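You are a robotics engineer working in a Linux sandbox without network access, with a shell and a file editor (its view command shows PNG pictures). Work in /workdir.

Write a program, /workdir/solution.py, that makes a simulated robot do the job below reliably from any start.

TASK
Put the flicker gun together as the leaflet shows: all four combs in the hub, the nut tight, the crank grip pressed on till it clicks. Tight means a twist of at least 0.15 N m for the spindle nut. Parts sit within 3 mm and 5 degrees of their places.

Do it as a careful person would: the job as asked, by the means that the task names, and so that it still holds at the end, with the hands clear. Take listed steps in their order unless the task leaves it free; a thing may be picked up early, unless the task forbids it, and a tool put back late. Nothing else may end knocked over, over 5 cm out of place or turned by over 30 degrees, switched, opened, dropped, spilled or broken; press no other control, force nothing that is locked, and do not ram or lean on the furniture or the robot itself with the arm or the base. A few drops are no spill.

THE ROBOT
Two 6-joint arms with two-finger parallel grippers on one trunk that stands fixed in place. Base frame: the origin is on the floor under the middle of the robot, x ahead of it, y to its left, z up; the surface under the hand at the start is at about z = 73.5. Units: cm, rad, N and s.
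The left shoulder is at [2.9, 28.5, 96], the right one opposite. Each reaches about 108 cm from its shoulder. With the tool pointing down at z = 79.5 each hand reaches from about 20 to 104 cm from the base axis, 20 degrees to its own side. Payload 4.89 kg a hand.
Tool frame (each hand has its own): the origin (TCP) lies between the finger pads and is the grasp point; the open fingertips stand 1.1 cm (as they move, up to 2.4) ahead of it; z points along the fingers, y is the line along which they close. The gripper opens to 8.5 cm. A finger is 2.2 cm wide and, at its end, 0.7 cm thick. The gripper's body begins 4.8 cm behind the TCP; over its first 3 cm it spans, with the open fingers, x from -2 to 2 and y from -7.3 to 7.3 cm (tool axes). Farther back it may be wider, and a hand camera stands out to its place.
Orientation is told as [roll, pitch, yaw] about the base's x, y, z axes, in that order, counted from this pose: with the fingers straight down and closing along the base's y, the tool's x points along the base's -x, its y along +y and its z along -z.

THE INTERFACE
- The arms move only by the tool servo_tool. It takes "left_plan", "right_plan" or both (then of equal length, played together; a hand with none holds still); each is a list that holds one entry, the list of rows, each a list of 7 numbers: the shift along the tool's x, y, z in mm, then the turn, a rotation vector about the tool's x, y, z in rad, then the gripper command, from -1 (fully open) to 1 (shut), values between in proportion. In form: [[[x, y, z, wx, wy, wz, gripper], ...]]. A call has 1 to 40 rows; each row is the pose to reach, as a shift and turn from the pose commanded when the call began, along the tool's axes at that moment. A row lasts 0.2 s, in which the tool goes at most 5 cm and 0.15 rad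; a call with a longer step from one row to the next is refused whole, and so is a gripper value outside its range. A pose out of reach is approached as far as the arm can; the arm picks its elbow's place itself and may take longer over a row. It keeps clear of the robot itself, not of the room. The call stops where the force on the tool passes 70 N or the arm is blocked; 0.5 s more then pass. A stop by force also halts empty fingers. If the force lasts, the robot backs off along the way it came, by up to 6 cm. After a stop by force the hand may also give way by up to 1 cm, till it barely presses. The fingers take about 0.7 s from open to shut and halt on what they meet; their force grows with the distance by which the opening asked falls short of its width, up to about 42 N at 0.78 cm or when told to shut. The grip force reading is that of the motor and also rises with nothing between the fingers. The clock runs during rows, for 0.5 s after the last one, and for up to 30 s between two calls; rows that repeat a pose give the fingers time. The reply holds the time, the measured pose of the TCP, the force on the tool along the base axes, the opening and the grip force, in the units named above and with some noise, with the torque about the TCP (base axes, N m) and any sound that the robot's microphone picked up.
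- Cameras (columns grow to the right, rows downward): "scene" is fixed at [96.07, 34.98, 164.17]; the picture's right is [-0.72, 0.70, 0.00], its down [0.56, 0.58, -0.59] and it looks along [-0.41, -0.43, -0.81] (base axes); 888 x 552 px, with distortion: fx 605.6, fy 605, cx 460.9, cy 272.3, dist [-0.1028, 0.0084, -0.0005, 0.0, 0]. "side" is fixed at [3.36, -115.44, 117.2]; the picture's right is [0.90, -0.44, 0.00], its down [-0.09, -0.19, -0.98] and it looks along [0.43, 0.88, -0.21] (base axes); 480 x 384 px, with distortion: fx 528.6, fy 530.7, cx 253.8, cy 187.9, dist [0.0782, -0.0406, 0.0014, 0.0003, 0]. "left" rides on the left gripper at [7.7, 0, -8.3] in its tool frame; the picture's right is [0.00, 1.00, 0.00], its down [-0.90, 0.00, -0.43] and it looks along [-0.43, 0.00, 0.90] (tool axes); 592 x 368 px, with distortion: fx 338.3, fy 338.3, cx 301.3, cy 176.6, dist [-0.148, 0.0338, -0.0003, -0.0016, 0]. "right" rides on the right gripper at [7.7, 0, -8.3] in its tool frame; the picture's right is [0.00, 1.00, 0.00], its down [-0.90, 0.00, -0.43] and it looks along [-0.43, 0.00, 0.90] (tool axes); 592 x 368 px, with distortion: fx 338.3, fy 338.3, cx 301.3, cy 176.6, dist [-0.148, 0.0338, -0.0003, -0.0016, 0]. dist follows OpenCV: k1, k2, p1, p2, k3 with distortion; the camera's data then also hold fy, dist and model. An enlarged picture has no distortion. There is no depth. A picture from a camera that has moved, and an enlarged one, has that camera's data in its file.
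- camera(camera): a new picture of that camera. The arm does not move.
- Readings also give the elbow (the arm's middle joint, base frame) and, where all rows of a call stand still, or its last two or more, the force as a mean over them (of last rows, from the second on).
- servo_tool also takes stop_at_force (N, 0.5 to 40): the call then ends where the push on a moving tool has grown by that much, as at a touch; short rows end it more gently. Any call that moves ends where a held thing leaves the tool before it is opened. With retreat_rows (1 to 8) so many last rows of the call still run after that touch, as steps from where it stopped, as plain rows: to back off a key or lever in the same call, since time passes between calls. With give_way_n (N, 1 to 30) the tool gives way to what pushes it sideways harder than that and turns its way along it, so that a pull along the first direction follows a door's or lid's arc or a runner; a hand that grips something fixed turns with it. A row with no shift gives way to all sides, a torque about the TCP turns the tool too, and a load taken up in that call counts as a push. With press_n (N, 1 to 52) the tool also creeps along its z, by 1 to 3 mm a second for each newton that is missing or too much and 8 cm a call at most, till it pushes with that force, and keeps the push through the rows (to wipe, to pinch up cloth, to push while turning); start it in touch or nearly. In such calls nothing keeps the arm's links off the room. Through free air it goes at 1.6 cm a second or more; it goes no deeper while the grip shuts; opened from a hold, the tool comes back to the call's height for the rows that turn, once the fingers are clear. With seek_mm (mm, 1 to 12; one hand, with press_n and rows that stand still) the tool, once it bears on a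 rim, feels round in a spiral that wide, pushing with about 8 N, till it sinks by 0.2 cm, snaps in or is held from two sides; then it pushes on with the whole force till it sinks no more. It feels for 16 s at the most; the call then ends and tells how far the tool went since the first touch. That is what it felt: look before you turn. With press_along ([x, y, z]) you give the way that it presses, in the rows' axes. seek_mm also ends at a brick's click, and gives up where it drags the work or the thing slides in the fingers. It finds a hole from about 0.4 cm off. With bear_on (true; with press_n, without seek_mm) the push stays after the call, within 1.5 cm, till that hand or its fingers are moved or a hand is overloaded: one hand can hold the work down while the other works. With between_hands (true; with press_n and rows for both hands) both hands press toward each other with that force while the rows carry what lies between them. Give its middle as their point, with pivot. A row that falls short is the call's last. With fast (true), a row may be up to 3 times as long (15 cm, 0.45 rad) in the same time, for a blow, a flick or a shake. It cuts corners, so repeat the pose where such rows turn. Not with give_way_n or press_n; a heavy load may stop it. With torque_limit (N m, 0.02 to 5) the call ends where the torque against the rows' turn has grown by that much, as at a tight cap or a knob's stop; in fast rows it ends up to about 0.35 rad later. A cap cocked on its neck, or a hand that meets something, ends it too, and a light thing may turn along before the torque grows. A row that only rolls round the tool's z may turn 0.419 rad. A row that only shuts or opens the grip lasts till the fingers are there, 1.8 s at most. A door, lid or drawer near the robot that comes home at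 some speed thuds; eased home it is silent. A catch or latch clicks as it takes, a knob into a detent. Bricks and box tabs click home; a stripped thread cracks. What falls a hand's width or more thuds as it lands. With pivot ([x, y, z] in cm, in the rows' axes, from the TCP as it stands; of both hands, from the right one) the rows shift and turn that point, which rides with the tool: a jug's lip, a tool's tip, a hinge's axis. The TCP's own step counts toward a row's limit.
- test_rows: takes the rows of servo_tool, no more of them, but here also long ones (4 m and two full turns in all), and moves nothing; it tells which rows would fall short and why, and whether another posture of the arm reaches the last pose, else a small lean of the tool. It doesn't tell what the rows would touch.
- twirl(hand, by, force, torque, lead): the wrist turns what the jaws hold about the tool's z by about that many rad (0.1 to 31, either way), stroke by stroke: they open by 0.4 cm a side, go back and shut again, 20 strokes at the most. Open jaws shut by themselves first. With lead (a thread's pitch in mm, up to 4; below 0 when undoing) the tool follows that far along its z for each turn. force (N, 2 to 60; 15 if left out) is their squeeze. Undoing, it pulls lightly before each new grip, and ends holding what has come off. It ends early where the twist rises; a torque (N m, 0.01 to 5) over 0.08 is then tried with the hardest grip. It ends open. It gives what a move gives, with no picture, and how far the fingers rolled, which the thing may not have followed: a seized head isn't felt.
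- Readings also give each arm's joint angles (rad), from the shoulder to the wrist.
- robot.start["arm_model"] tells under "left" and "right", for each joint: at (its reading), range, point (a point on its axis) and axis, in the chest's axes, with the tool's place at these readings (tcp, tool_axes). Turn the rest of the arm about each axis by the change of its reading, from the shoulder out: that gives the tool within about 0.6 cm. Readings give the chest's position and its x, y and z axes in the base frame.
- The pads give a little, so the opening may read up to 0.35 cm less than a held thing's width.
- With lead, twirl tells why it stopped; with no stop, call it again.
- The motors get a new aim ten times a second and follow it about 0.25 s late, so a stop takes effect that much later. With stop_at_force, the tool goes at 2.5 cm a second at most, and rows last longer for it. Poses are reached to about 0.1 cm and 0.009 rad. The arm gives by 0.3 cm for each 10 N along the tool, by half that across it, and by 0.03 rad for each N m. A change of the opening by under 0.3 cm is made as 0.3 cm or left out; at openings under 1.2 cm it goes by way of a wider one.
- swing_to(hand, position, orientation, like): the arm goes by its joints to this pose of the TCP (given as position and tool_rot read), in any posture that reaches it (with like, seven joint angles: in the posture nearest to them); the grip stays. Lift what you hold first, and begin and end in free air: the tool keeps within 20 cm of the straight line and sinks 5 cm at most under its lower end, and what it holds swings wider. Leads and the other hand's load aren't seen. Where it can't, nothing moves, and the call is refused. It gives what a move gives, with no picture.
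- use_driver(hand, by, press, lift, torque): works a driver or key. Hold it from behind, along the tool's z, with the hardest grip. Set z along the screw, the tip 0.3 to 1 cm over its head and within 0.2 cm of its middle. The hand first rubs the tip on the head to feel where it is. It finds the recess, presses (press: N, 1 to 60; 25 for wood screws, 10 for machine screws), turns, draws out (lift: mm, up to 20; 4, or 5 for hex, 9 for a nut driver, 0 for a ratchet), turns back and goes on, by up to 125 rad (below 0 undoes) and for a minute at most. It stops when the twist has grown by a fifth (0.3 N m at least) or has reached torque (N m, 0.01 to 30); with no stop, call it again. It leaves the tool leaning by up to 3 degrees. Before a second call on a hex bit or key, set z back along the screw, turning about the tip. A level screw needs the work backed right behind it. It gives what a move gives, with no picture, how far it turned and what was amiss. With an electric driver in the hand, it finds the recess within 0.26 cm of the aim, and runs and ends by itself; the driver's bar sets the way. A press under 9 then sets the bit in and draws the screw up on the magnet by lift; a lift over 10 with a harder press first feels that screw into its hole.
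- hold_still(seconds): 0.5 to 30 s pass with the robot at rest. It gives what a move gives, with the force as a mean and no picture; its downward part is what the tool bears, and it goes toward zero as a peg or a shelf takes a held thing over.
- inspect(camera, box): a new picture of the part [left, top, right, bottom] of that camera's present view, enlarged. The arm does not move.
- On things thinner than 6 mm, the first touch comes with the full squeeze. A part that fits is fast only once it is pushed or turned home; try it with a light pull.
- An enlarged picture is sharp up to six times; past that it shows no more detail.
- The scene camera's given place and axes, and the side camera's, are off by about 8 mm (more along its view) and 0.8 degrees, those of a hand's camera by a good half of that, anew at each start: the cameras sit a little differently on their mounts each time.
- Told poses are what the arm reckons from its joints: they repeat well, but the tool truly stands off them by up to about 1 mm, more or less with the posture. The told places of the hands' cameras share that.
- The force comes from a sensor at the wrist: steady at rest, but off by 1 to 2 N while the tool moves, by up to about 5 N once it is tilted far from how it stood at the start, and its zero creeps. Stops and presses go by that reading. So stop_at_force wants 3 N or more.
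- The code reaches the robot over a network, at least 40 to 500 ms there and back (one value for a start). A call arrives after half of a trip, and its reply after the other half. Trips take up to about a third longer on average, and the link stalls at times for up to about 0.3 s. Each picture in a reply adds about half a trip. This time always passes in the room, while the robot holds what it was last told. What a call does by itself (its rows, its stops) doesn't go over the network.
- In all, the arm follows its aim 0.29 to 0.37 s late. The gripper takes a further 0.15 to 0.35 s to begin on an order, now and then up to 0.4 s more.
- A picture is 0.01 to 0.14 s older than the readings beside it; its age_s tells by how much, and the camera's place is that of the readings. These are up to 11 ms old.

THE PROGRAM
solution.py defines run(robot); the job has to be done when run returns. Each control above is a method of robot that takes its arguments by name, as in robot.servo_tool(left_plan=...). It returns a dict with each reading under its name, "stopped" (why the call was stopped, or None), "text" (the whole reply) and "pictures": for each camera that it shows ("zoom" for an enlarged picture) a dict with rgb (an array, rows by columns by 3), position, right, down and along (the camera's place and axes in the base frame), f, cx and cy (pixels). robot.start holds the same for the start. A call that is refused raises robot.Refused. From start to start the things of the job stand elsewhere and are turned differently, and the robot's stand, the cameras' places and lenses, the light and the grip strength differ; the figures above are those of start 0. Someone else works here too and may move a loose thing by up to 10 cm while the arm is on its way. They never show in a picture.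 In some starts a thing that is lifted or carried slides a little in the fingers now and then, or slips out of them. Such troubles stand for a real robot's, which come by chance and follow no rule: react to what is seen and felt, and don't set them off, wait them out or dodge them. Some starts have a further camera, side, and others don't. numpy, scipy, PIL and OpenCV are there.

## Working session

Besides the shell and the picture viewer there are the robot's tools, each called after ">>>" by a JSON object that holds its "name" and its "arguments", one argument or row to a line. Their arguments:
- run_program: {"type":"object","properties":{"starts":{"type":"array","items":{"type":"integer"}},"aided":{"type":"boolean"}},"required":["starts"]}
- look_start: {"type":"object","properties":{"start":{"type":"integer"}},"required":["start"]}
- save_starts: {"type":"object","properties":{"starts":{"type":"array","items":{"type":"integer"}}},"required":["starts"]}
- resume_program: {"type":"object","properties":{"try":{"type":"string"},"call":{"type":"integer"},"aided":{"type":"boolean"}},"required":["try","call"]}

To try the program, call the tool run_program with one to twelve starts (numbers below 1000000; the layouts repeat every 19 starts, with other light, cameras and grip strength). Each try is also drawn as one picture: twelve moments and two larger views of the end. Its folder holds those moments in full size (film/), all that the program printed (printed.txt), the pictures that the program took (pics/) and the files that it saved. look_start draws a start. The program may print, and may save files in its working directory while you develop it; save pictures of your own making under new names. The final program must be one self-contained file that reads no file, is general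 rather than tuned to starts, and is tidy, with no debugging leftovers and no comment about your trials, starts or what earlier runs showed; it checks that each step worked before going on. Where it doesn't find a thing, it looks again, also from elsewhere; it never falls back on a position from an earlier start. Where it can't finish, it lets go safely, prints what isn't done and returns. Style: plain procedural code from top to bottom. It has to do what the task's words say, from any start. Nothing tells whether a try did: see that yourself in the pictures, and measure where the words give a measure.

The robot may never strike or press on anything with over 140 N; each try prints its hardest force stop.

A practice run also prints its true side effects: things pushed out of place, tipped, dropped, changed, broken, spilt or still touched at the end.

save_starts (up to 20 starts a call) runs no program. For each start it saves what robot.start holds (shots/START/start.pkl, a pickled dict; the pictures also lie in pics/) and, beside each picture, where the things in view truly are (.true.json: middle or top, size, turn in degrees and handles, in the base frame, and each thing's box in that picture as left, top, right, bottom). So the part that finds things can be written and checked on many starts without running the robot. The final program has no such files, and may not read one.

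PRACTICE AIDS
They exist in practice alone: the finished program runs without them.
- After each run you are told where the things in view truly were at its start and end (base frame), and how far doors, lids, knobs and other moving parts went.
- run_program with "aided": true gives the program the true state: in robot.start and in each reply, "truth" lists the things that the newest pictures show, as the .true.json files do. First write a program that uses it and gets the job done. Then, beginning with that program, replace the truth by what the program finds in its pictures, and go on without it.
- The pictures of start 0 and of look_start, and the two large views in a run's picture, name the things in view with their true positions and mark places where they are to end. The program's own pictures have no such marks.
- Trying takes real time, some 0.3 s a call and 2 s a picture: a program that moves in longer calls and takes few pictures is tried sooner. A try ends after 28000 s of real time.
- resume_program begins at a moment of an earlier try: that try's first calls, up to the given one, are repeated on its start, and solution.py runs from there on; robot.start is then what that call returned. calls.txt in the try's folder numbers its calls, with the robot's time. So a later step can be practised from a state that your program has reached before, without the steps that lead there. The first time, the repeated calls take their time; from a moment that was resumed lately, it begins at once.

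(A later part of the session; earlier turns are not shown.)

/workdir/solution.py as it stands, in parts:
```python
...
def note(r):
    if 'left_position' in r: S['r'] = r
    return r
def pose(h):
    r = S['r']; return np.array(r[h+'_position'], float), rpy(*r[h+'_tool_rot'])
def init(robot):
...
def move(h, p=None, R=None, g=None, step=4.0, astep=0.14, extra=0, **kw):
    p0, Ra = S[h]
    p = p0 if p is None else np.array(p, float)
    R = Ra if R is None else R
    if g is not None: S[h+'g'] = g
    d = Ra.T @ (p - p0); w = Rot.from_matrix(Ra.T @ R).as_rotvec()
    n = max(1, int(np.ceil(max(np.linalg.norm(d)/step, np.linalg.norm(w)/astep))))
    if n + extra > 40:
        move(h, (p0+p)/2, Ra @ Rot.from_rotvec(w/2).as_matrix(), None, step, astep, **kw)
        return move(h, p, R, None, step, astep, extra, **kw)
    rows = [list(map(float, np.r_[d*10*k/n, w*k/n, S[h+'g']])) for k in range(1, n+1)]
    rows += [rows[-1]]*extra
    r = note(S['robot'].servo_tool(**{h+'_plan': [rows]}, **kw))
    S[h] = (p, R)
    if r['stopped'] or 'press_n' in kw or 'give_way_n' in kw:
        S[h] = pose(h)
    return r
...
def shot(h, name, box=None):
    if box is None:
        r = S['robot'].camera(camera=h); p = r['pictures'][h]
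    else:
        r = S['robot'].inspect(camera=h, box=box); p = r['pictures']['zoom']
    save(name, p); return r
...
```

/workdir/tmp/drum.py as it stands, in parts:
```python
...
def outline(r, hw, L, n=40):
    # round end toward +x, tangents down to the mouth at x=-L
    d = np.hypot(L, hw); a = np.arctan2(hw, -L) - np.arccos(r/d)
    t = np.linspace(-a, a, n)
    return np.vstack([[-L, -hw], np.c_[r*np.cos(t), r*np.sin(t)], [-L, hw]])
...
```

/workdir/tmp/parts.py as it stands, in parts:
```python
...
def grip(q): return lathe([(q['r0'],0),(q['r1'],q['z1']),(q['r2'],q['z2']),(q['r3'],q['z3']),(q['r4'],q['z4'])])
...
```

View /workdir/tmp/m.png

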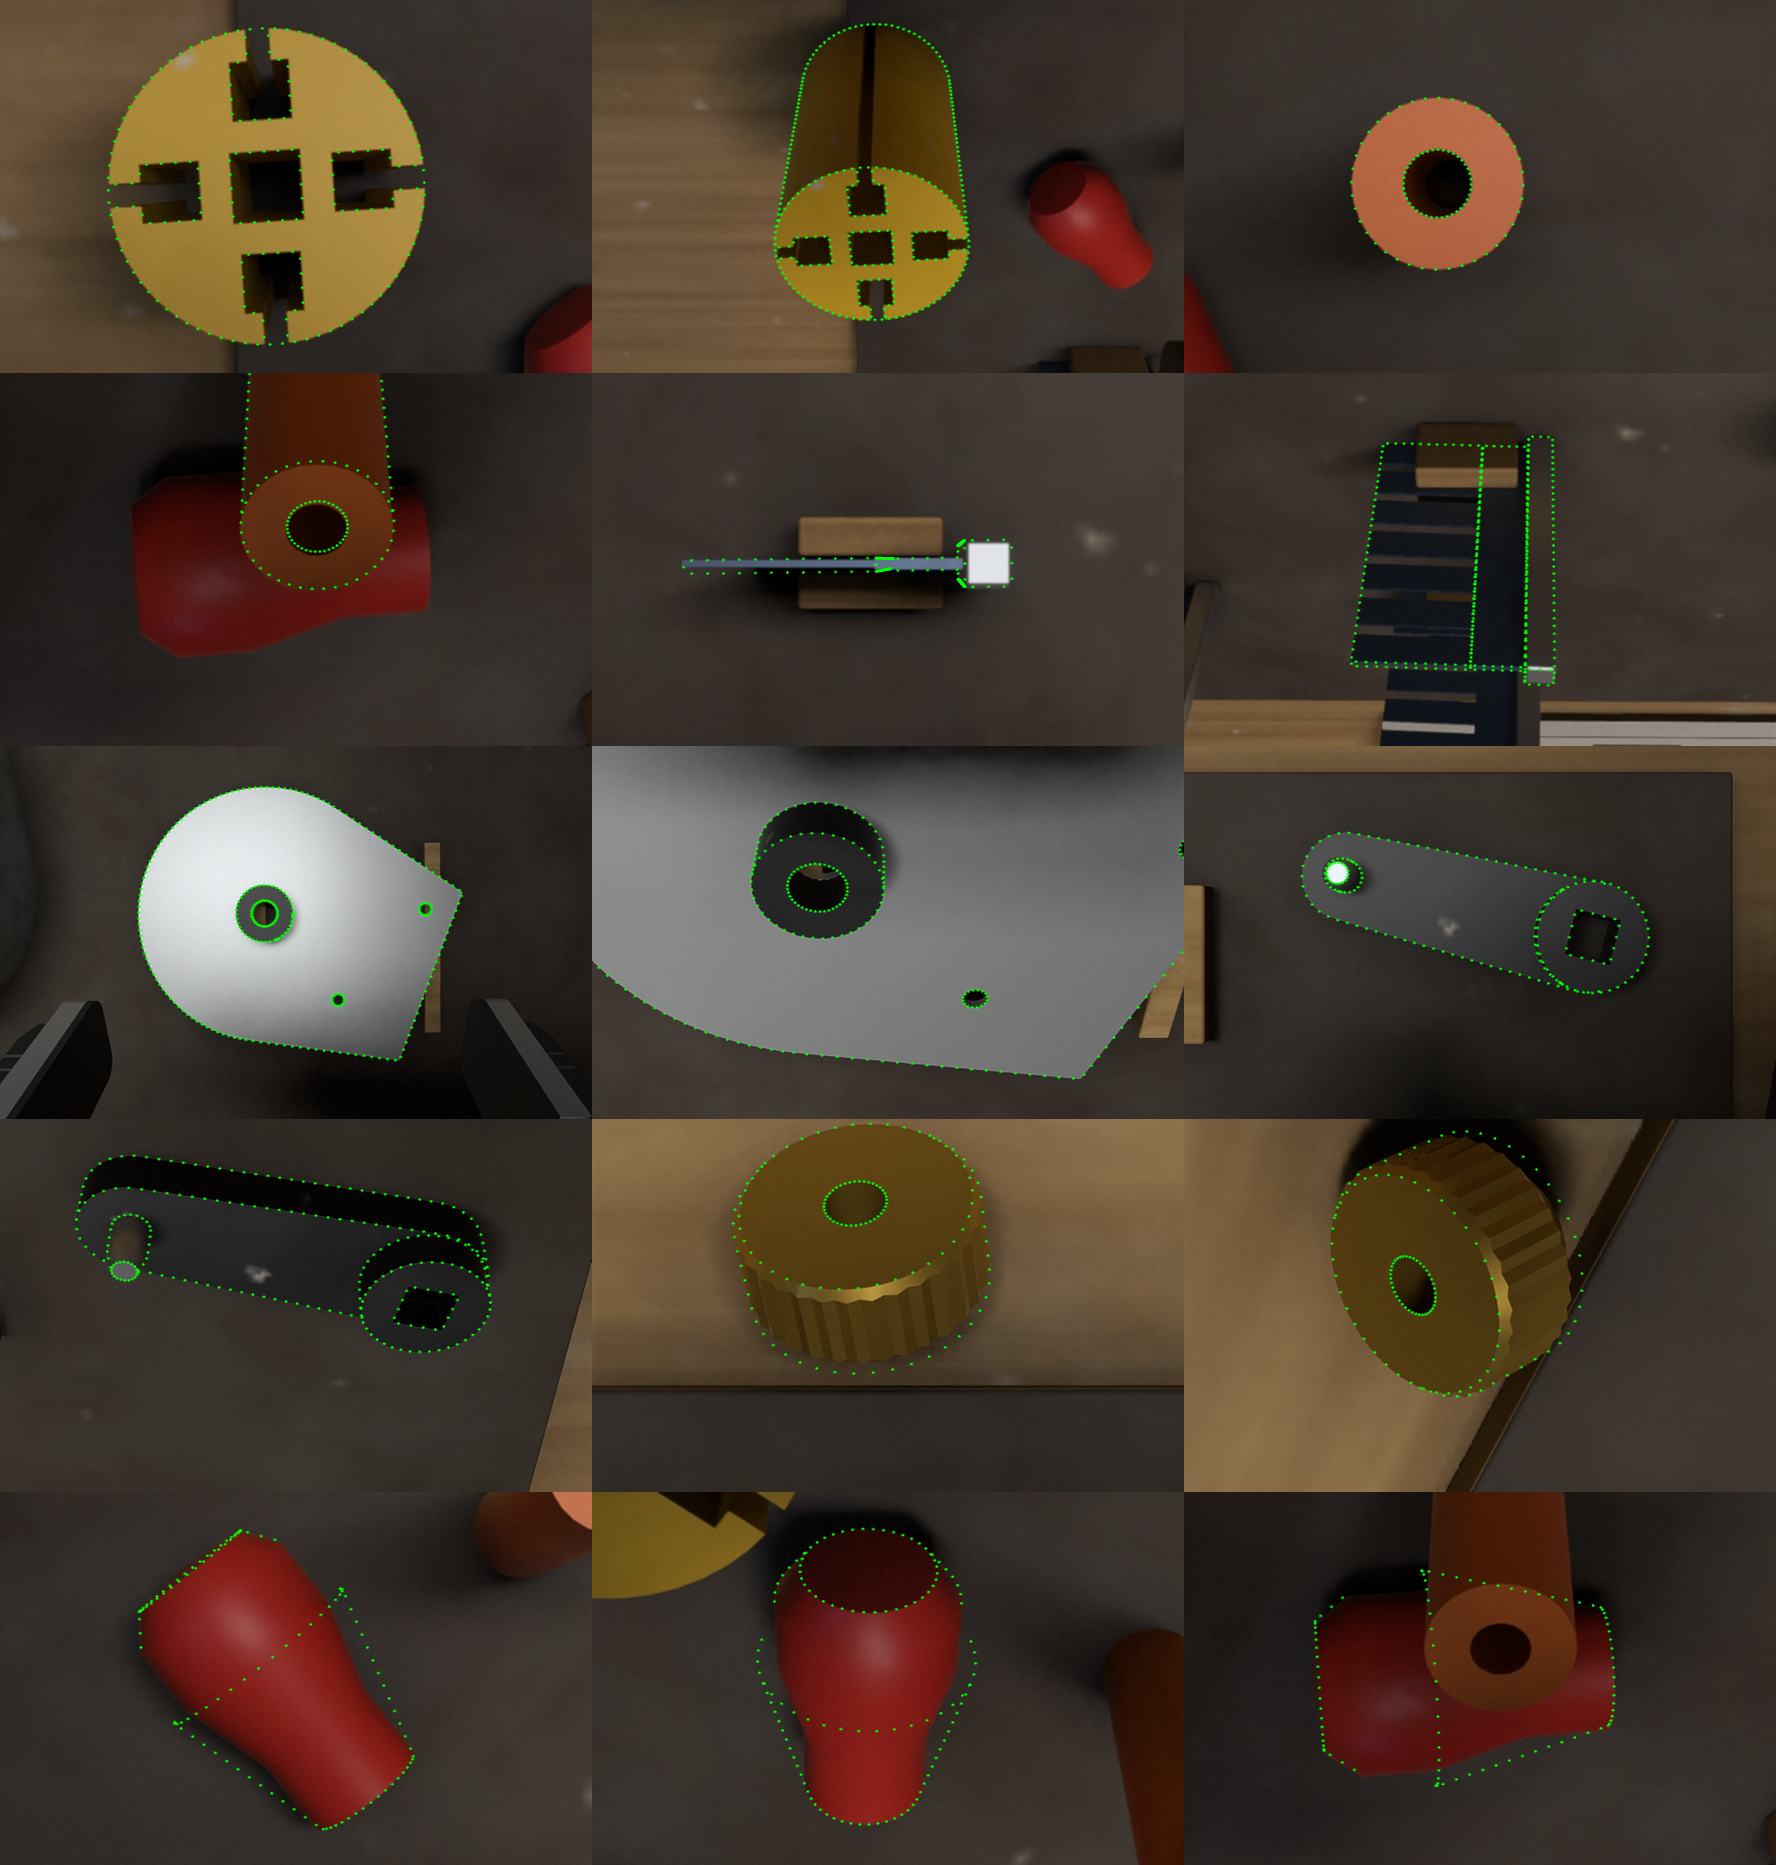

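```bash
cd /workdir; cat > dev/p1_geom.py <<'E'
"""Put the flicker gun together: hub, four combs, roller, cover, crank, nut, grip.

Parts are found by fitting wire models to the hand cameras' pictures. Lengths are in cm,
angles in rad, and a pose is a 4 x 4 matrix in the base frame.
"""
import cv2
import numpy as np
from numpy.linalg import inv, norm
from scipy.spatial import ConvexHull
from scipy.spatial.transform import Rotation

PI = np.pi
UP = np.array([0.0, 0.0, 1.0])


# ---------------------------------------------------------------- poses

def unit(v):
    return v / (norm(v, axis=-1, keepdims=True) + 1e-12)


def wrap(angle, period=2 * PI):
    return (angle + period / 2) % period - period / 2


def frame(point, axes):
    pose = np.eye(4)
    pose[:3, :3], pose[:3, 3] = axes, point
    return pose


def shift(x, y, z):
    return frame([x, y, z], np.eye(3))


def turn(x, y, z):
    return frame([0, 0, 0], Rotation.from_rotvec([x, y, z]).as_matrix())


def rotvec(pose):
    return Rotation.from_matrix(pose[:3, :3]).as_rotvec()


def apply(pose, points):
    return np.asarray(points, float) @ pose[:3, :3].T + pose[:3, 3]


def nudged(pose, twist, about):
    """The pose turned by twist[:3] about a point and shifted by twist[3:]."""
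    return shift(*(about + twist[3:])) @ turn(*twist[:3]) @ shift(*-about) @ pose


def lean_of(axis):
    """The shortest turn that takes the vertical to this axis."""
    return unit(np.cross(UP, axis)) * np.arccos(np.clip(axis[2], -1, 1))


def tilt_of(pose):
    return np.arccos(np.clip(pose[2, 2], -1, 1))


def heading(pose):
    upright = turn(*-lean_of(pose[:3, 2])) @ pose
    return np.arctan2(upright[1, 0], upright[0, 0])


DOWN = turn(0, PI, 0)


def pointing(point, yaw, pitch=0.0):
    """A tool pose with the fingers down."""
    return shift(*point) @ turn(0, 0, yaw) @ turn(0, pitch, 0) @ DOWN


# ---------------------------------------------------------------- wire models
# A model holds edge samples (point, direction, the normals of the two faces that meet there,
# length) and convex hulls that hide what lies behind them.

def circle(radius, x=0.0, y=0.0, sides=40):
    a = np.arange(sides) * 2 * PI / sides
    return np.c_[x + radius * np.cos(a), y + radius * np.sin(a)]


def rectangle(x0, x1, y0, y1):
    return np.array([[x0, y0], [x1, y0], [x1, y1], [x0, y1]], float)


def square(side):
    return rectangle(-side / 2, side / 2, -side / 2, side / 2)


def at_height(outline, z):
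    return np.c_[outline, np.full(len(outline), z)]


def sample_edges(a, b, n1, n2, gap):
    length = norm(b - a, axis=1)
    count = np.ceil(length / gap).astype(int)
    i = np.repeat(np.arange(len(a)), count)
    part = np.concatenate([(np.arange(c) + 0.5) / c for c in count])[:, None]
    n1, n2 = np.broadcast_to(n1, a.shape), np.broadcast_to(n2, a.shape)
    return np.hstack([a[i] + part * (b - a)[i], unit(b - a)[i], n1[i], n2[i], (length / count)[i, None]])


def hull(points):
    return np.unique(np.round(ConvexHull(points).equations, 4), axis=0)


def solid(rings, gap=0.25, foot=True, top=True):
    """A convex body through closed outlines, listed from its foot up."""
    ahead = [np.roll(ring, -1, 0) for ring in rings]
    sides = [unit(np.cross(b - a, above - a)) for a, b, above in zip(rings, ahead, rings[1:])]
    faces = [-UP if foot else sides[0]] + sides + [UP if top else sides[-1]]
    edges = [sample_edges(ring, ahead[k], faces[k], faces[k + 1], gap) for k, ring in enumerate(rings)]
    edges += [sample_edges(rings[k], rings[k + 1], np.roll(n, 1, 0), n, gap) for k, n in enumerate(sides)]
    return {"edges": np.vstack(edges), "hulls": [hull(np.vstack(rings))]}


def prism(outline, z0, z1, gap=0.25):
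    return solid([at_height(outline, z0), at_height(outline, z1)], gap)


def lathe(profile, x=0.0, y=0.0, sides=40, **options):
    return solid([at_height(circle(r, x, y, sides), z) for r, z in profile], **options)


def line(points, normal, gap=0.25):
    """An edge drawn on a face, seen whenever that face is."""
    points, normal = np.asarray(points, float), np.asarray(normal, float)
    return {"edges": sample_edges(points[:-1], points[1:], normal, normal / 2, gap), "hulls": []}


def hole(outline, z, side=1):
    return line(at_height(np.vstack([outline, outline[:1]]), z), side * UP)


def moved_hulls(hulls, pose):
    return [planes @ inv(pose) for planes in hulls]


def moved(model, pose):
    e = model["edges"]
    vectors = [e[:, k:k + 3] @ pose[:3, :3].T for k in (3, 6, 9)]
    return {"edges": np.hstack([apply(pose, e[:, :3]), *vectors, e[:, 12:]]),
            "hulls": moved_hulls(model["hulls"], pose)}


def joined(*models):
    return {"edges": np.vstack([m["edges"] for m in models]), "hulls": sum((m["hulls"] for m in models), [])}


def drum_outline(radius, half_mouth, depth=11.0):
    reach = np.arctan2(half_mouth, -depth) - np.arccos(radius / np.hypot(depth, half_mouth))
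    a = np.linspace(-reach, reach, 40)
    return np.vstack([[-depth, -half_mouth], radius * np.c_[np.cos(a), np.sin(a)], [-depth, half_mouth]])


# Every part has its origin at its foot, on the axis that it is put on by.
ROLLER_PIN, OTHER_PIN, CRANK_PIN = (-6.09, 3.4), (-9.19, -3.8), (6.2, 0.0)
SLOT_RADIUS = 1.52


def drum_model():
    pins = [lathe([(0.3, 0.3), (0.3, 9.7), (0.15, 10.0)], x, y, 16, gap=0.4) for x, y in (ROLLER_PIN, OTHER_PIN)]
    wall = drum_outline(7.9, 5.6)[[0, 1, 7, 14, 20, 27, 34, 40, 41]]
    panels = [hull(np.vstack([at_height(np.array([a, b]) * k, z) for k in (0.96, 1) for z in (0, 8.8)]))
              for a, b in zip(wall, wall[1:])]
    return joined(line(at_height(drum_outline(7.9, 5.6), 8.9), UP, 0.5),
                  line(at_height(drum_outline(7.59, 5.27), 8.9), UP, 0.5),
                  line([[-11, -5.27, 0.29], [-11, 5.27, 0.29]], UP, 0.4),
                  line([[0.91, -8.1, 7.92], [0.91, -12.52, 7.92], [-0.91, -12.52, 7.92], [-0.91, -8.1, 7.92]], UP),
                  prism(square(0.97), 0.3, 12.3, 0.3), lathe([(0.3, 12.3), (0.3, 13.4), (0.2, 13.51)], sides=16),
                  *pins, {"edges": np.zeros((0, 13)), "hulls": panels})


def hub_model():
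    slot = np.array([[2.49, 0.186], [1.983, 0.186], [1.983, 0.463], [1.058, 0.463]])
    slot = np.vstack([slot, slot[::-1] * [1, -1]])
    quarter = joined(line(at_height(slot, 8.4), UP), line(at_height(slot, 0), -UP),
                     *[line([[2.5, y, 0], [2.5, y, 8.4]], [1, 0, 0], 0.4) for y in (-0.186, 0.186)])
    return joined(lathe([(2.5, 0), (2.5, 8.4)]), hole(square(1.105), 8.4), hole(square(1.105), 0, -1),
                  *[moved(quarter, turn(0, 0, k * PI / 2)) for k in range(4)])


def comb_model():
    return joined(prism(square(0.77), 0, 8.4, 0.2), prism(rectangle(0.39, 1.8, -0.1, 0.1), 0.2, 8.2, 0.4),
                  prism(rectangle(1.8, 4.9, -0.06, 0.06), 0.2, 8.2, 0.4))


def roller_model():
    return joined(lathe([(0.9, 0), (0.9, 8.4)]), hole(circle(0.36), 8.4), hole(circle(0.36), 0, -1))


def cover_model():
    return joined(prism(drum_outline(7.91, 5.6), 0, 0.3, 0.5), lathe([(1.69, 0.3), (1.69, 1.7)]),
                  hole(circle(0.767), 1.7),
                  *[hole(circle(0.383, x, y, 16), 0.3) for x, y in (ROLLER_PIN, OTHER_PIN)])


def crank_model():
    a, b = np.linspace(-1.522, 1.522, 14), np.linspace(1.522, 2 * PI - 1.522, 18)
    arm = np.vstack([CRANK_PIN + 1.09 * np.c_[np.cos(a), np.sin(a)], 1.39 * np.c_[np.cos(b), np.sin(b)]])
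    return joined(prism(arm, 0, 1.0), lathe([(1.34, 1.0), (1.34, 1.8)]), hole(square(1.095), 1.8),
                  hole(square(1.095), 0, -1), lathe([(0.4, 1.0), (0.4, 2.0), (0.255, 2.2)], *CRANK_PIN, 20))


def nut_model():
    return joined(lathe([(1.25, 0.4), (1.33, 0.5), (1.33, 1.5), (1.25, 1.6)]), hole(circle(0.335), 1.6))


def grip_model():
    return joined(lathe([(1.04, 0), (1.04, 1.4)], top=False),
                  lathe([(1.04, 1.4), (1.44, 3.0), (1.55, 4.3), (1.12, 4.9)], foot=False))


MODELS = {"drum": drum_model(), "hub": hub_model(), "comb": comb_model(), "roller": roller_model(),
          "cover": cover_model(), "crank": crank_model(), "nut": nut_model(), "grip": grip_model()}


def fingertip(opening):
    """How far the fingertips stand ahead of the TCP."""
    return np.sqrt(5.715 ** 2 - (opening / 2 - 0.5) ** 2) - 3.24


def box(x0, x1, y0, y1, z0, z1):
    return np.array([[x, y, z] for x in (x0, x1) for y in (y0, y1) for z in (z0, z1)], float)


def gripper_corners(opening):
    """Convex pieces of the hand in the tool frame: six of the fingers, then body, camera and wrist."""
    y, tip = opening / 2, fingertip(opening)
    finger = [box(-1.12, 1.12, y, y + 0.8, tip - 3.8, tip),
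              np.vstack([box(-0.8, 0.8, y + 0.5, y + 1.3, tip - 1.0, tip - 0.9),
                         box(-1.4, 1.4, y + 0.2, y + 1.8, tip - 4.5, tip - 3.4)]),
              np.vstack([box(-2, 2, y + 0.1, y + 3.1, tip - 5.5, tip - 3.7), box(-2, 2, 0.6, 6.4, -8.5, -7.5)])]
    return finger + [piece * [1, -1, 1] for piece in finger] + [
        box(-3.9, 3.9, -4.5, 4.5, -18, -7.0), box(3.9, 10.5, -2.5, 2.5, -13, -7.2), box(-6, 6, -6, 6, -32, -18)]


E
cat > dev/p2_fit.py <<'E'
# ---------------------------------------------------------------- fitting models to pictures

def project(view, points):
    local = apply(inv(view["camera"]), points)
    return local[..., :2] / np.maximum(local[..., 2:], 0.1) * view["f"] + view["centre"]


def point_at(view, pixel, z):
    """Where the ray through a pixel meets the height z."""
    eye = view["camera"][:3, 3]
    ray = view["camera"][:3, :3] @ np.append((np.asarray(pixel) - view["centre"]) / view["f"], 1)
    return eye + ray * (z - eye[2]) / ray[2]


def hidden(points, eye, hulls):
    covered = np.zeros(len(points), bool)
    for planes in hulls:
        here = points @ planes[:, :3].T + planes[:, 3] + 0.03
        there = planes[:, :3] @ eye + planes[:, 3] + 0.03
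        crossing = here / (here - there + 1e-12)
        enters = np.where(here > there, crossing, 0).max(1)
        leaves = np.where(here > there, 1, crossing).min(1)
        covered |= np.maximum(enters, 0) < np.minimum(leaves, 1)
    return covered


def visible_edges(model, pose, view, blockers=()):
    """The model's edge samples that show in the view: points, pixels, normals and lengths in pixels."""
    edges, eye = model["edges"], view["camera"][:3, 3]
    own_eye = apply(inv(pose), eye)
    sight = own_eye - edges[:, :3]
    first, second = (sight * edges[:, 6:9]).sum(1) > 0, (sight * edges[:, 9:12]).sum(1) > 0
    sharp = (edges[:, 6:9] * edges[:, 9:12]).sum(1) < 0.75
    edges = edges[(first ^ second) | (first & second & sharp)]
    pixels = project(view, apply(pose, edges[:, :3]))
    edges = edges[((pixels > 4) & (pixels < view["size"] - 5)).all(1)]
    edges = edges[~hidden(edges[:, :3], own_eye, model["hulls"])]
    edges = edges[~hidden(apply(pose, edges[:, :3]), eye, view["blockers"] + list(blockers))]
    points = apply(pose, edges[:, :3])
    pixels = project(view, points)
    run = project(view, apply(pose, edges[:, :3] + 0.01 * edges[:, 3:6])) - pixels
    return points, pixels, unit(run)[:, ::-1] * [1, -1], norm(run, axis=1) * 100 * edges[:, 12]


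def add_gradients(view):
    smooth = cv2.GaussianBlur(np.sqrt(view["rgb"].astype(np.float32) + 8), (0, 0), view["blur"])
    view["gx"] = cv2.Sobel(smooth, cv2.CV_32F, 1, 0, scale=1 / 8)
    view["gy"] = cv2.Sobel(smooth, cv2.CV_32F, 0, 1, scale=1 / 8)
    view["noise"] = max(float(np.percentile(norm(view["gx"], axis=2), 40)), 0.01)


def nearest_edges(view, pixels, normals, reach):
    """For each pixel the offset along its normal to a picture edge that runs its way, and how clear that is."""
    steps = np.arange(-reach - 1, reach + 2.0)
    probes = (pixels[:, None] + steps[:, None] * normals[:, None]).astype(np.float32)
    gx, gy = (cv2.remap(view[g], probes[..., 0], probes[..., 1], cv2.INTER_LINEAR) for g in ("gx", "gy"))
    nx, ny = normals[:, None, :1], normals[:, None, 1:]
    across, along = norm(gx * nx + gy * ny, axis=2), norm(gx * ny - gy * nx, axis=2)
    before, peak, after = across[:, :-2], across[:, 1:-1], across[:, 2:]
    is_edge = (peak >= before) & (peak > after) & (along[:, 1:-1] < 0.45 * peak)
    clear = is_edge * peak ** 2 / (peak ** 2 + (3 * view["noise"]) ** 2)
    best = np.arange(len(pixels)), (clear * peak ** 0.25 * np.exp(-(steps[1:-1] / reach) ** 2)).argmax(1)
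    fine = 0.5 * (before - after)[best] / np.minimum((before - 2 * peak + after)[best], -1e-9)
    return steps[1:-1][best[1]] + fine * is_edge[best], clear[best]


def edge_equations(model, pose, view, reach, blockers=()):
    """Edge points, how their pixels move along the normals per cm, the offsets found, and weights."""
    points, pixels, normals, lengths = visible_edges(model, pose, view, blockers)
    if not len(points):
        return points, points, lengths, lengths
    offsets, clear = nearest_edges(view, pixels, normals, reach)
    local = apply(inv(view["camera"]), points)
    slope = np.c_[normals, -(normals * local[:, :2]).sum(1) / local[:, 2]] * view["f"] / local[:, 2:]
    return points, slope @ view["camera"][:3, :3].T, offsets, clear * np.minimum(lengths / 5, 1)


def robust_solution(rows, offsets, weights, reach, stiffness, pull):
    step = np.zeros(rows.shape[1])
    for scale in np.geomspace(reach, max(0.7, reach / 5), 6):
        w = weights / (1 + ((rows @ step - offsets) / scale) ** 2) ** 2
        step = np.linalg.solve(rows.T @ (rows * w[:, None]) + np.diag(stiffness),
                               rows.T @ (w * offsets) + stiffness * pull)
    return step


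def middle(model):
    return (model["edges"][:, :3].min(0) + model["edges"][:, :3].max(0)) / 2


FREE = np.array([0.3, 0.3, 0.3, 1.0, 1.0, 1.0])
LEVEL = np.array([1e-5, 1e-5, 0.3, 1.0, 1.0, 1.0])


def refine(model, pose, views, leeway=FREE, reaches=(10, 6, 4, 3), blockers=()):
    """Move the model onto the edges in the views; leeway is its freedom to turn and shift."""
    gone = np.zeros(6)
    for reach in reaches:
        centre = apply(pose, middle(model))
        found = [edge_equations(model, pose, view, reach, blockers) for view in views]
        points, slopes, offsets, weights = (np.concatenate(column) for column in zip(*found))
        rows = np.c_[np.cross(points - centre, slopes), slopes]
        step = robust_solution(rows, offsets, weights, reach, 4 / leeway ** 2, -gone)
        gone += step
        pose = nudged(pose, step, centre)
    return pose


def support(model, pose, view, blockers=()):
    """The share of the model's visible edges that the picture bears out."""
    _, pixels, normals, lengths = visible_edges(model, pose, view, blockers)
    if lengths.sum() < 60:
        return 0.0
    offsets, clear = nearest_edges(view, pixels, normals, 3)
    return float((lengths * clear * np.exp(-(offsets / (2 * view["blur"])) ** 2)).sum() / lengths.sum())


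def edge_maps(view, cell):
    """Edge strength in twelve directions, pooled over cells of that many pixels."""
    if ("maps", cell) not in view:
        gx, gy = view["gx"], view["gy"]
        xx, xy, yy = ((a * b).sum(2) for a, b in ((gx, gx), (gx, gy), (gy, gy)))
        maps = []
        for a in np.arange(12) * PI / 12:
            across = xx * np.cos(a) ** 2 + xy * np.sin(2 * a) + yy * np.sin(a) ** 2
            aligned = np.maximum(across - 7 * (xx + yy - across), 0) / (xx + yy + (4 * view["noise"]) ** 2)
            pooled = cv2.dilate(cv2.blur(aligned.astype(np.float32), (3, 3)), np.ones((cell + 1, cell + 1)))
            maps.append(cv2.GaussianBlur(pooled[cell // 2::cell, cell // 2::cell], (0, 0), 0.6))
        view["maps", cell] = np.array(maps) - 0.6 * np.mean(maps, 0)
    return view["maps", cell]


def slide_scores(model, pose, view, cells, cell):
    """How well the model's edges match for each shift in the picture of up to so many cells."""
    _, pixels, normals, lengths = visible_edges(model, pose, view)
    if lengths.sum() < 40:
        return np.zeros((2 * cells + 1,) * 2)
    chosen = np.searchsorted(np.cumsum(lengths), (np.arange(120) + 0.5) / 120 * lengths.sum())
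    direction = np.round(np.arctan2(normals[chosen, 1], normals[chosen, 0]) * 12 / PI).astype(int) % 12
    column, row = (pixels[chosen] // cell).astype(int).T
    padded = np.pad(edge_maps(view, cell), [(0, 0), (cells, cells + 1), (cells, cells + 1)])
    windows = np.lib.stride_tricks.sliding_window_view(padded, (2 * cells + 1,) * 2, (1, 2))
    return windows[direction, row, column].mean(0)


def match(model, guesses, views, radius, leeway=FREE, keep=6, blockers=()):
    """The best pose within radius of any of the guesses, and its support."""
    view, cell, ranked = views[0], 4, []
    for guess in guesses:
        centre = apply(guess, middle(model))
        cells = int(min(radius * view["f"] / norm(centre - view["camera"][:3, 3]) / cell + 1, 45))
        scores = slide_scores(model, guess, view, cells, cell)
        row, column = np.unravel_index(scores.argmax(), scores.shape)
        pixel = project(view, centre) + (np.array([column, row]) - cells) * cell
        ranked.append((scores.max(), shift(*(point_at(view, pixel, centre[2]) - centre)) @ guess))
    ranked.sort(key=lambda entry: -entry[0])
    poses = [refine(model, pose, views, leeway, (12, 8, 6, 4, 3), blockers) for _, pose in ranked[:keep]]
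    supports = [np.mean([support(model, pose, v, blockers) for v in views]) for pose in poses]
    return poses[int(np.argmax(supports))], max(supports)


E
cat > dev/p3_arm.py <<'E'
# ---------------------------------------------------------------- the arms and their cameras

SIDE = {"left": 1, "right": -1}
FULL_OPENING = 8.52
CAMERA_PITCH = 0.445
CAMERA = frame([7.7, 0, -8.3], np.array([[0, -np.cos(CAMERA_PITCH), -np.sin(CAMERA_PITCH)], [1, 0, 0],
                                         [0, -np.sin(CAMERA_PITCH), np.cos(CAMERA_PITCH)]]))
TABLE = 73.5
state = {}


class Trouble(Exception):
    """A step didn't work; the text says what was seen or felt."""


def call(control, **arguments):
    reply = getattr(state["robot"], control)(**arguments)
    if "left_position" in reply:
        state["reply"] = reply
    return reply


def reading(hand, name):
    return np.array(state["reply"][f"{hand}_{name}"], float)


def tool_pose(hand):
    axes = Rotation.from_euler("xyz", reading(hand, "tool_rot")).as_matrix()
    return frame(reading(hand, "position"), axes) @ DOWN


def arm_bearing(hand, tool):
    """The yaw at which the wrist is in the middle of its range at this place."""
    x, y = apply(tool, [0, 0, -24])[:2] - [6, 42 * SIDE[hand]]
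    return np.arctan2(y, x) + SIDE[hand] * np.arcsin(min(13.4 / np.hypot(x, y), 1))


def wrist_roll(hand, tool):
    return wrap(heading(tool @ DOWN) - arm_bearing(hand, tool))


def path(hand, start, goal, step, turn_step=0.13):
    """Tool poses from start to goal; the wrist turns the way that stays inside its range."""
    leans = [lean_of(-pose[:3, 2]) for pose in (start, goal)]
    yaws = [arm_bearing(hand, pose) + wrist_roll(hand, pose) for pose in (start, goal)]
    if abs(wrap(yaws[1] - yaws[0])) < 0.15:
        yaws[1] = yaws[0] + wrap(yaws[1] - yaws[0])
    angle = np.hypot(norm(leans[1] - leans[0]), yaws[1] - yaws[0])
    count = int(max(norm(goal[:3, 3] - start[:3, 3]) / step, angle / turn_step)) + 1
    return [shift(*(start[:3, 3] * (1 - s) + goal[:3, 3] * s)) @ turn(*(leans[0] * (1 - s) + leans[1] * s))
            @ turn(0, 0, yaws[0] * (1 - s) + yaws[1] * s) @ DOWN for s in np.arange(1, count + 1) / count]


def rows_for(hand, start, poses):
    steps = [inv(start) @ pose for pose in poses]
    return [[[*map(float, 10 * s[:3, 3]), *map(float, rotvec(s)), state[hand]["grip"]] for s in steps]]


def follow(hand, poses, **options):
    """Play the poses in as many calls as they take, and give the last reply."""
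    start = tool_pose(hand)
    while poses:
        turned = np.cumsum([norm(rotvec(inv(a) @ b)) for a, b in zip([start] + poses, poses)])
        count = min(int((turned < 2.9).sum()), 40)
        reply = call("servo_tool", **{hand + "_plan": rows_for(hand, start, poses[:count])}, **options)
        if reply["stopped"]:
            break
        start, poses = poses[count - 1], poses[count:]
    return reply


def move(hand, goal, step=3.5, **options):
    return follow(hand, path(hand, tool_pose(hand), goal, step), **options)


def set_opening(hand, opening):
    state[hand]["grip"] = float(np.clip(1 - 2 * opening / FULL_OPENING, -1, 1))
    follow(hand, [tool_pose(hand)])
    return float(reading(hand, "width"))


def hand_points(hand):
    """Corners of the hand and points of what it holds, in the tool frame."""
    points = np.vstack(gripper_corners(float(reading(hand, "width"))))
    if state[hand]["held"]:
        name, in_hand = state[hand]["held"]
        points = np.vstack([points, apply(in_hand, MODELS[name]["edges"][::4, :3])])
    return points


def travel(hand, goal):
    """Go to the goal with the hand and its load above everything on the table on the way."""
    start, points = tool_pose(hand), hand_points(hand)
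    hang = max(pose[2, 3] - apply(pose, points)[:, 2].min() for pose in path(hand, start, goal, 100))
    stations = [start] + [shift(0, 0, max(state["ceiling"] + hang - pose[2, 3], 0)) @ pose
                          for pose in (start, goal)] + [goal]
    poses = [pose for a, b in zip(stations, stations[1:]) for pose in path(hand, a, b, 3.5)]
    reply = follow(hand, poses + [goal])
    miss = norm(reading(hand, "position") - goal[:3, 3])
    if reply["stopped"] or miss > 1.5:
        raise Trouble(f"the {hand} arm stopped {miss:.1f} cm short of its goal: {reply['stopped']}")


def settle(hand, goal, point=(0, 0, 0), within=0.02):
    """Correct the pose until a point of the tool frame is at its goal sideways."""
    for _ in range(5):
        now = tool_pose(hand)
        miss = apply(goal, point) - apply(now, point)
        angle = norm(rotvec(inv(now) @ goal))
        if norm(miss[:2]) < within and abs(miss[2]) < 0.12 and angle < 0.007:
            break
        move(hand, goal if angle >= 0.007 else shift(*miss) @ now)


def look(hand, points, margin=0.0):
    """An enlarged picture that frames the points, with the margin in cm around them."""
    lens = state["robot"].start["pictures"][hand]
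    size = np.array(lens["rgb"].shape[1::-1])
    low, high = np.zeros(2), size
    if points is not None:
        local = apply(inv(tool_pose(hand) @ state[hand]["mount"]), np.reshape(points, (-1, 3)))
        depth = np.maximum(local[:, 2:], 1)
        rays = np.clip(local[:, :2] / depth, -1.1, 1.1)
        r2 = (rays ** 2).sum(1, keepdims=True)
        k1, k2 = lens["dist"][:2]
        pixels = rays * (1 + k1 * r2 + k2 * r2 ** 2) * lens["f"] + [lens["cx"], lens["cy"]]
        rim = margin * lens["f"] / depth
        low, high = np.clip((pixels - rim).min(0), 0, size), np.clip((pixels + rim).max(0), 0, size)
        half = np.clip(((high - low) / size).max(), 0.2, 1) * size / 2
        centre = np.clip((low + high) / 2, half, size - half)
        low, high = centre - half, centre + half
    picture = call("inspect", camera=hand, box=[int(round(v)) for v in (*low, *high)])["pictures"]["zoom"]
    axes = Rotation.from_matrix(np.array([picture["right"], picture["down"], picture["along"]]).T).as_matrix()
    tool = frame(picture["position"], axes) @ inv(CAMERA)
    fingers = [hull(piece) for piece in gripper_corners(float(reading(hand, "width")))[:6]]
    view = {"rgb": picture["rgb"], "size": np.array(picture["rgb"].shape[1::-1]), "f": picture["f"],
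            "centre": np.array([picture["cx"], picture["cy"]]), "tool": tool, "blur": 1.0,
            "camera": tool @ state[hand]["mount"], "blockers": moved_hulls(fingers, tool)}
    add_gradients(view)
    return view


def viewpoint(point, distance, yaw, slant):
    """The tool pose whose camera looks at the point from that far, slanted from the vertical."""
    tool = pointing(point, yaw, CAMERA_PITCH - slant)
    return shift(*(point - apply(tool @ CAMERA, [0, 0, distance]))) @ tool


def points_of(name, pose):
    return apply(pose, MODELS[name]["edges"][::5, :3])


def calibrate(hand, drum):
    """Find how the camera sits on the hand, and the drum's pose, from views all round the drum."""
    model, views = MODELS["drum"], []
    centre = apply(drum, [-1.5, 0, 9])
    bearing = arm_bearing(hand, pointing(centre, 0))
    for roll, slant, distance in ((0.0, 0.75, 27), (1.6, 0.3, 25), (0.0, 0.15, 28), (-1.6, 0.3, 25)):
        travel(hand, viewpoint(centre, distance, bearing + roll, slant))
        views.append(look(hand, points_of("drum", drum), 1.2))
    seen = [match(model, [drum], [view], 2.5, np.array([0.01, 0.01, 0.1, 1, 1, 1]))[0] for view in views]
    mount = state[hand]["mount"]
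    for reach in (3, 3, 3, 3, 2):
        rows, offsets, weights = [], [], []
        for view, own in zip(views, seen):
            points, slopes, found, weight = edge_equations(model, own, view, reach)
            camera = view["tool"] @ mount
            change = view["camera"] @ inv(camera) @ drum @ inv(own)
            offsets.append(found - (slopes * (apply(change, points) - points)).sum(1))
            rows.append(np.c_[np.cross(points - drum[:3, 3], slopes), slopes,
                              -np.cross(points - camera[:3, 3], slopes) @ camera[:3, :3], -slopes @ camera[:3, :3]])
            weights.append(weight)
        rows, offsets, weights = np.vstack(rows), np.concatenate(offsets), np.concatenate(weights)
        stiffness = 1 / np.r_[LEVEL, FREE] ** 2
        step = robust_solution(rows, offsets, weights, max(reach, np.abs(offsets).mean() * 5), stiffness, np.zeros(12))
        drum = nudged(drum, step[:6], drum[:3, 3])
        mount = mount @ shift(*step[9:]) @ turn(*step[6:9])
    for view in views:
        view["camera"] = view["tool"] @ mount
    quality = min(support(model, drum, view) for view in views)
    state[hand].update(mount=mount, drum=drum)
    return quality


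def begin(robot):
    state.update(robot=robot, reply=robot.start, ceiling=TABLE + 17)
    for hand in SIDE:
        state[hand] = {"grip": -1.0, "held": None, "mount": CAMERA}


E
cat > dev/dbg.py <<'E'
import pickle, time
DBG = {'n': 0}
def fmt(T):
    return '%s lean %s head %.1f' % (T[:3, 3].round(3), np.degrees(lean_of(T[:3, 2]))[:2].round(2), np.degrees(heading(T)))
def log(*a): print('[%.0f]' % state['reply']['t'], *a)
def drawn(view, *items):
    im = np.ascontiguousarray(view['rgb'][:, :, ::-1])
    for model, pose in items:
        for u, v in visible_edges(MODELS[model] if isinstance(model, str) else model, pose, view)[1]:
            cv2.circle(im, (int(u*16), int(v*16)), 12, (0, 255, 0), -1, cv2.LINE_AA, 4)
    return im
def snap(tag, view, *items):
    DBG['n'] += 1
    name = 'v%03d_%s' % (DBG['n'], tag)
    cv2.imwrite(name + '.png', drawn(view, *items))
    keep = {k: v for k, v in view.items() if isinstance(k, str) and k not in ('gx', 'gy')}
    pickle.dump((keep, [(m if isinstance(m, str) else None, p) for m, p in items]), open(name + '.pkl', 'wb'))
def true_things():
    t = state['reply'].get('truth') or state['robot'].start['truth']
    return t['things'] if isinstance(t, dict) else t
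def status(hand, tag):
    r = state['reply']
    log(tag, r[hand+'_position'], r[hand+'_tool_rot'], 'F', r[hand+'_ft_force'], 'M', r[hand+'_wrist_torque'], 'w', r[hand+'_width'], r[hand+'_grip_force'], r['stopped'],
        [l for l in r['text'].split('\n') if not l.startswith(('left', 'right', 'chest', 't:'))])
E
cat > dev/t1.py <<'E'
def park(h): travel(h, pointing([45, 48*SIDE[h], 108], 0))
def locate(h, name, guess, grasp, opening, up=7):
    set_opening(h, opening)
    travel(h, shift(0,0,up) @ guess @ grasp)
    v = look(h, points_of(name, guess), 1.2)
    T, s = match(MODELS[name], [guess], [v], 0.6); log(name, fmt(T), s); snap(name, v, (name, T))
    return T
def take(h, name, T, grasp):
    goal = T @ grasp
    move(h, shift(0,0,3) @ goal); settle(h, shift(0,0,3) @ goal, within=0.05)
    move(h, goal, 0.4, stop_at_force=6); status(h, 'down')
    set_opening(h, 0); status(h, 'shut')
    state[h]['held'] = (name, inv(tool_pose(h)) @ T)
    move(h, shift(0,0,3) @ tool_pose(h), 1.0); status(h, 'lift')
def inhand(h):
    name, g = state[h]['held']
    v = look(h, points_of(name, tool_pose(h) @ g), 0.6)
    T, s = match(MODELS[name], [v['tool'] @ g], [v], 0.3, np.array([.05,.05,.05,.3,.3,.3]))
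    g2 = inv(v['tool']) @ T
    log('in hand', name, fmt(DOWN @ g2), 'was', fmt(DOWN @ g), s); snap('held_'+name, v, (name, T))
    state[h]['held'] = (name, g2); return g2
def put(h, name, place, entry, opening, extra=()):
    drum = state[h]['drum']; g = state[h]['held'][1]
    travel(h, shift(0,0,max(entry+1, 14.5-place[2,3])) @ drum @ place @ inv(g))
    g = inhand(h)
    v = look(h, points_of('drum', drum), 0.5)
    blockers = moved_hulls(MODELS[name]['hulls'], v['tool'] @ g)
    model = joined(MODELS['drum'], *extra)
    if name != 'cover':
        drum2 = refine(model, drum, [v], LEVEL*[1,1,.1,.2,.2,.1], (6,4,3,2), blockers); log('drum', fmt(drum2), support(model, drum2, v, blockers)); snap('drum', v, (model, drum2)); drum = drum2
    goal = drum @ place @ inv(g)
    move(h, shift(0,0,entry+0.4) @ goal); settle(h, shift(0,0,entry+0.25) @ goal, g[:3,3])
    def where(tag): status(h, '%s %s' % (tag, (inv(drum @ place) @ tool_pose(h) @ g)[:3,3].round(2)))
    where('aligned')
    r = move(h, shift(0,0,entry-0.5) @ goal, 0.06, stop_at_force=4); where('entry')
    if r['stopped']:
        follow(h, [tool_pose(h)]*2, press_n=8, seek_mm=3); where('seek')
    if entry > 1.5:
        move(h, shift(0,0,0.5) @ goal, 0.3, stop_at_force=10); where('slide')
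    move(h, shift(0,0,-0.4) @ goal, 0.06, stop_at_force=5); where('seat')
    if opening:
        set_opening(h, opening); state[h]['held'] = None; where('open')
        move(h, shift(0,0,8) @ tool_pose(h), 1.5)
def run(robot):
    begin(robot)
    tr = {}
    for t in true_things(): tr.setdefault(t['name'], []).append(t)
    def guess(n, i=0, d=(0,0,0)):
        t = tr[n][i]; return shift(*t['centre']) @ turn(0,0,np.radians(t['yaw'])) @ shift(*d)
    drum = shift(tr['gun drum'][0]['centre'][0]+1.6, tr['gun drum'][0]['centre'][1]+2.6, 74.4)
    h = 'right'; park('left')
    log(calibrate(h, drum), fmt(state[h]['drum']), (inv(CAMERA) @ state[h]['mount'])[:3,3].round(3), np.degrees(rotvec(inv(CAMERA) @ state[h]['mount'])).round(2))
    hub = guess('slotted hub', 0, (0,0,-4.2)); hub = hub @ turn(0,0,wrap(heading(hub), PI/2)-heading(hub))
    grasp = pointing([0,0,8.7], 0)
    T = locate(h, 'hub', hub, grasp, 6.6); take(h, 'hub', T, grasp)
    put(h, 'hub', shift(0,0,0.3), 12.0, 6.2)
    extra = [moved(MODELS['hub'], shift(0,0,0.3))]
    for i, a in enumerate((0, PI/2, PI, -PI/2)):
        grasp = pointing([2.4,0,8.4], 0)
        T = locate(h, 'comb', guess('spring comb', i, (-2.25,0,-4.1)), grasp, 2.0); take(h, 'comb', T, grasp)
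        put(h, 'comb', turn(0,0,a) @ shift(SLOT_RADIUS,0,0.3), 8.4, 1.4, extra)
    grasp = pointing([0,0,8.4], 0)
    T = locate(h, 'roller', guess('flick roller', 0, (0,0,-4.2)), grasp, 3.2); take(h, 'roller', T, grasp)
    put(h, 'roller', shift(*ROLLER_PIN,0.3) @ turn(0,0,-PI/2), 9.7, 2.8, extra)
    travel(h, viewpoint(apply(drum,[0,0,8]), 24, 0, 0.1)); snap('end', look(h, points_of('drum', drum)))
    log([t for t in true_things()])
E
cat > dev/mk.sh <<'E'
#!/bin/bash
cd /workdir/dev; cat p[0-9]_*.py "$@" > ../solution.py; python3 -c "import ast;ast.parse(open('../solution.py').read())"
E
chmod +x dev/mk.sh; dev/mk.sh dbg.py t1.py; python3 -c "
import solution as s
print({k:m['edges'].shape for k,m in s.MODELS.items()})"
```

```text
{'drum': (1537, 13), 'hub': (1904, 13), 'comb': (416, 13), 'roller': (1520, 13), 'cover': (792, 13), 'crank': (788, 13), 'nut': (440, 13), 'grip': (1120, 13)}
```

>>> {"name": "run_program", "arguments": {
  "starts": [1],
  "aided": true
}}

```text
start 1: the program ran to its end; ended at 268 s after 141 calls; force stops 0; side effects: none; picture: runs/006_start1/film.png
truly, at the start (base frame, cm): slotted hub middle [48.6, -16.6, 78.6], turned 53.0 degrees; spring comb middle [67.0, -26.8, 78.5], turned -90.0 degrees; spring comb middle [67.0, -38.8, 78.5], turned -90.0 degrees; spring comb middle [74.5, -26.8, 78.5], turned -90.0 degrees; spring comb middle [74.5, -38.8, 78.5], turned -90.0 degrees; flick roller middle [56.0, -36.0, 78.6], turned -90.0 degrees; side cover middle [70.4, 22.1, 76.0], turned -78.0 degrees; crank middle [50.0, 22.1, 76.3], turned 111.0 degrees; spindle nut middle [48.4, 33.0, 75.2], turned 57.0 degrees; crank grip middle [51.5, -42.3, 75.8], turned 45.0 degrees; gun drum middle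 [63.9, -6.6, 81.1], turned -90.0 degrees; flicker gun work board middle [65.0, -4.0, 74.9], turned -90.0 degrees
truly, at the end (base frame, cm): slotted hub middle [65.5, -4.1, 78.9], turned 91.0 degrees; spring comb middle [69.3, -4.1, 78.9], turned 1.0 degrees; spring comb middle [65.4, -0.4, 78.9], turned 91.0 degrees; spring comb middle [61.7, -4.2, 78.9], turned 180.0 degrees; spring comb middle [65.4, -7.9, 78.9], turned -89.0 degrees; flick roller middle [59.4, -0.7, 78.9], turned -86.0 degrees; side cover middle [70.4, 22.1, 76.0], turned -78.0 degrees; crank middle [50.0, 22.1, 76.3], turned 111.0 degrees; spindle nut middle [48.4, 33.0, 75.2], turned 57.0 degrees; crank grip middle [51.5, -42.3, 75.8], turned 45.0 degrees; gun drum middle [63.8, -6.7, 81.1], turned -90.0 degrees; flicker gun work board middle [65.0, -4.0, 74.9], turned -90.0 degrees; leaflet middle [96.5, -4.4, 86.8], turned -90.0 degrees
.02, 0.02, 0.01] w 1.8 36.7 None []
[258] slide [-0.   0.   0.5] [59.32, -0.71, 83.7] [0.009, -0.011, -1.571] F [1.0, -0.4, 0.8] M [0.05, 0.14, 0.01] w 1.8 36.7 None []
[261] seat [-0.03 -0.02 -0.05] [59.3, -0.68, 83.15] [0.009, -0.011, -1.571] F [1.0, -0.5, 1.5] M [0.08, 0.13, 0.01] w 1.8 36.8 stopped in row 15 (right hand): the force on the tool changed by as much as was asked; the commanded pose now lies on the row's line, as far along as the tool got ["stopped in row 15 (right hand): the force on the tool changed by as much as was asked; the commanded pose now lies on the row's line, as far along as the tool got"]
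[262] open [-0.03 -0.02 -0.05] [59.3, -0.68, 83.15] [0.009, -0.011, -1.571] F [0.6, -0.3, 1.2] M [0.07, 0.08, 0.0] w 2.76 0.0 None []
[268] [{'name': 'slotted hub', 'centre': [65.5, -4.1, 78.9], 'size': [4.9, 4.9, 8.4], 'yaw': 91.0, 'tilt': 0, 'foot_top_z': [74.7, 83.1]}, {'name': 'spring comb', 'centre': [69.3, -4.1, 78.9], 'size': [5.3, 0.8, 8.4], 'yaw': 1.0, 'tilt': 0, 'foot_top_z': [74.7, 83.1]}, {'name': 'spring comb', 'centre': [65.4, -0.4, 78.9], 'size': [5.3, 0.8, 8.4], 'yaw': 91.0, 'tilt': 1, 'foot_top_z': [74.6, 83.1]}, {'name': 'spring comb', 'centre': [61.7, -4.2, 78.9], 'size': [5.3, 0.8, 8.4], 'yaw': 180.0, 'tilt': 1, 'foot_top_z': [74.6, 83.1]}, {'name': 'spring comb', 'centre': [65.4, -7.9, 78.9], 'size': [5.3, 0.8, 8.4], 'yaw': -89.0, 'tilt': 1, 'foot_top_z': [74.6, 83.1]}, {'name': 'flick roller', 'centre': [59.4, -0.7, 78.9], 'size': [1.8, 1.8, 8.4], 'yaw': -86.0, 'tilt': 0, 'foot_top_z': [74.7, 83.1]}, {'name': 'side cover', 'centre': [70.4, 22.1, 76.0], 'size': [15.6, 18.8, 1.7], 'yaw': -78.0, 'tilt': 0, 'foot_top_z': [75.2, 76.9]}, {'name': 'crank', 'centre': [50.0, 22.1, 76.3], 'size': [8.5, 2.6, 2.2], 'yaw': 111.0, 'tilt': 0, 'foot_top_z': [75.2, 77.4]}, {'name': 'spindle nut', 'centre': [48.4, 33.0, 75.2], 'size': [2.7, 2.7, 1.6], 'yaw': 57.0, 'tilt': 0, 'foot_top_z': [74.4, 76.0]}, {'name': 'crank grip', 'centre': [51.5, -42.3, 75.8], 'size': [3.1, 3.0, 4.9], 'yaw': 45.0, 'tilt': 82, 'foot_top_z': [74.0, 77.7]}, {'name': 'gun drum', 'centre': [63.8, -6.7, 81.1], 'size': [20.8, 18.8, 13.5], 'yaw': -90.0, 'tilt': 0, 'foot_top_z': [74.4, 87.9]}, {'name': 'flicker gun work board', 'centre': [65.0, -4.0, 74.9], 'size': [90.0, 36.0, 2.9], 'yaw': -90.0, 'tilt': 0, 'foot_top_z': [73.5, 76.4]}, {'name': 'leaflet', 'centre': [96.5, -4.4, 86.8], 'size': [42.0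, 19.3, 26.5], 'yaw': -90.0, 'tilt': 0, 'foot_top_z': [73.5, 100.0]}]
```

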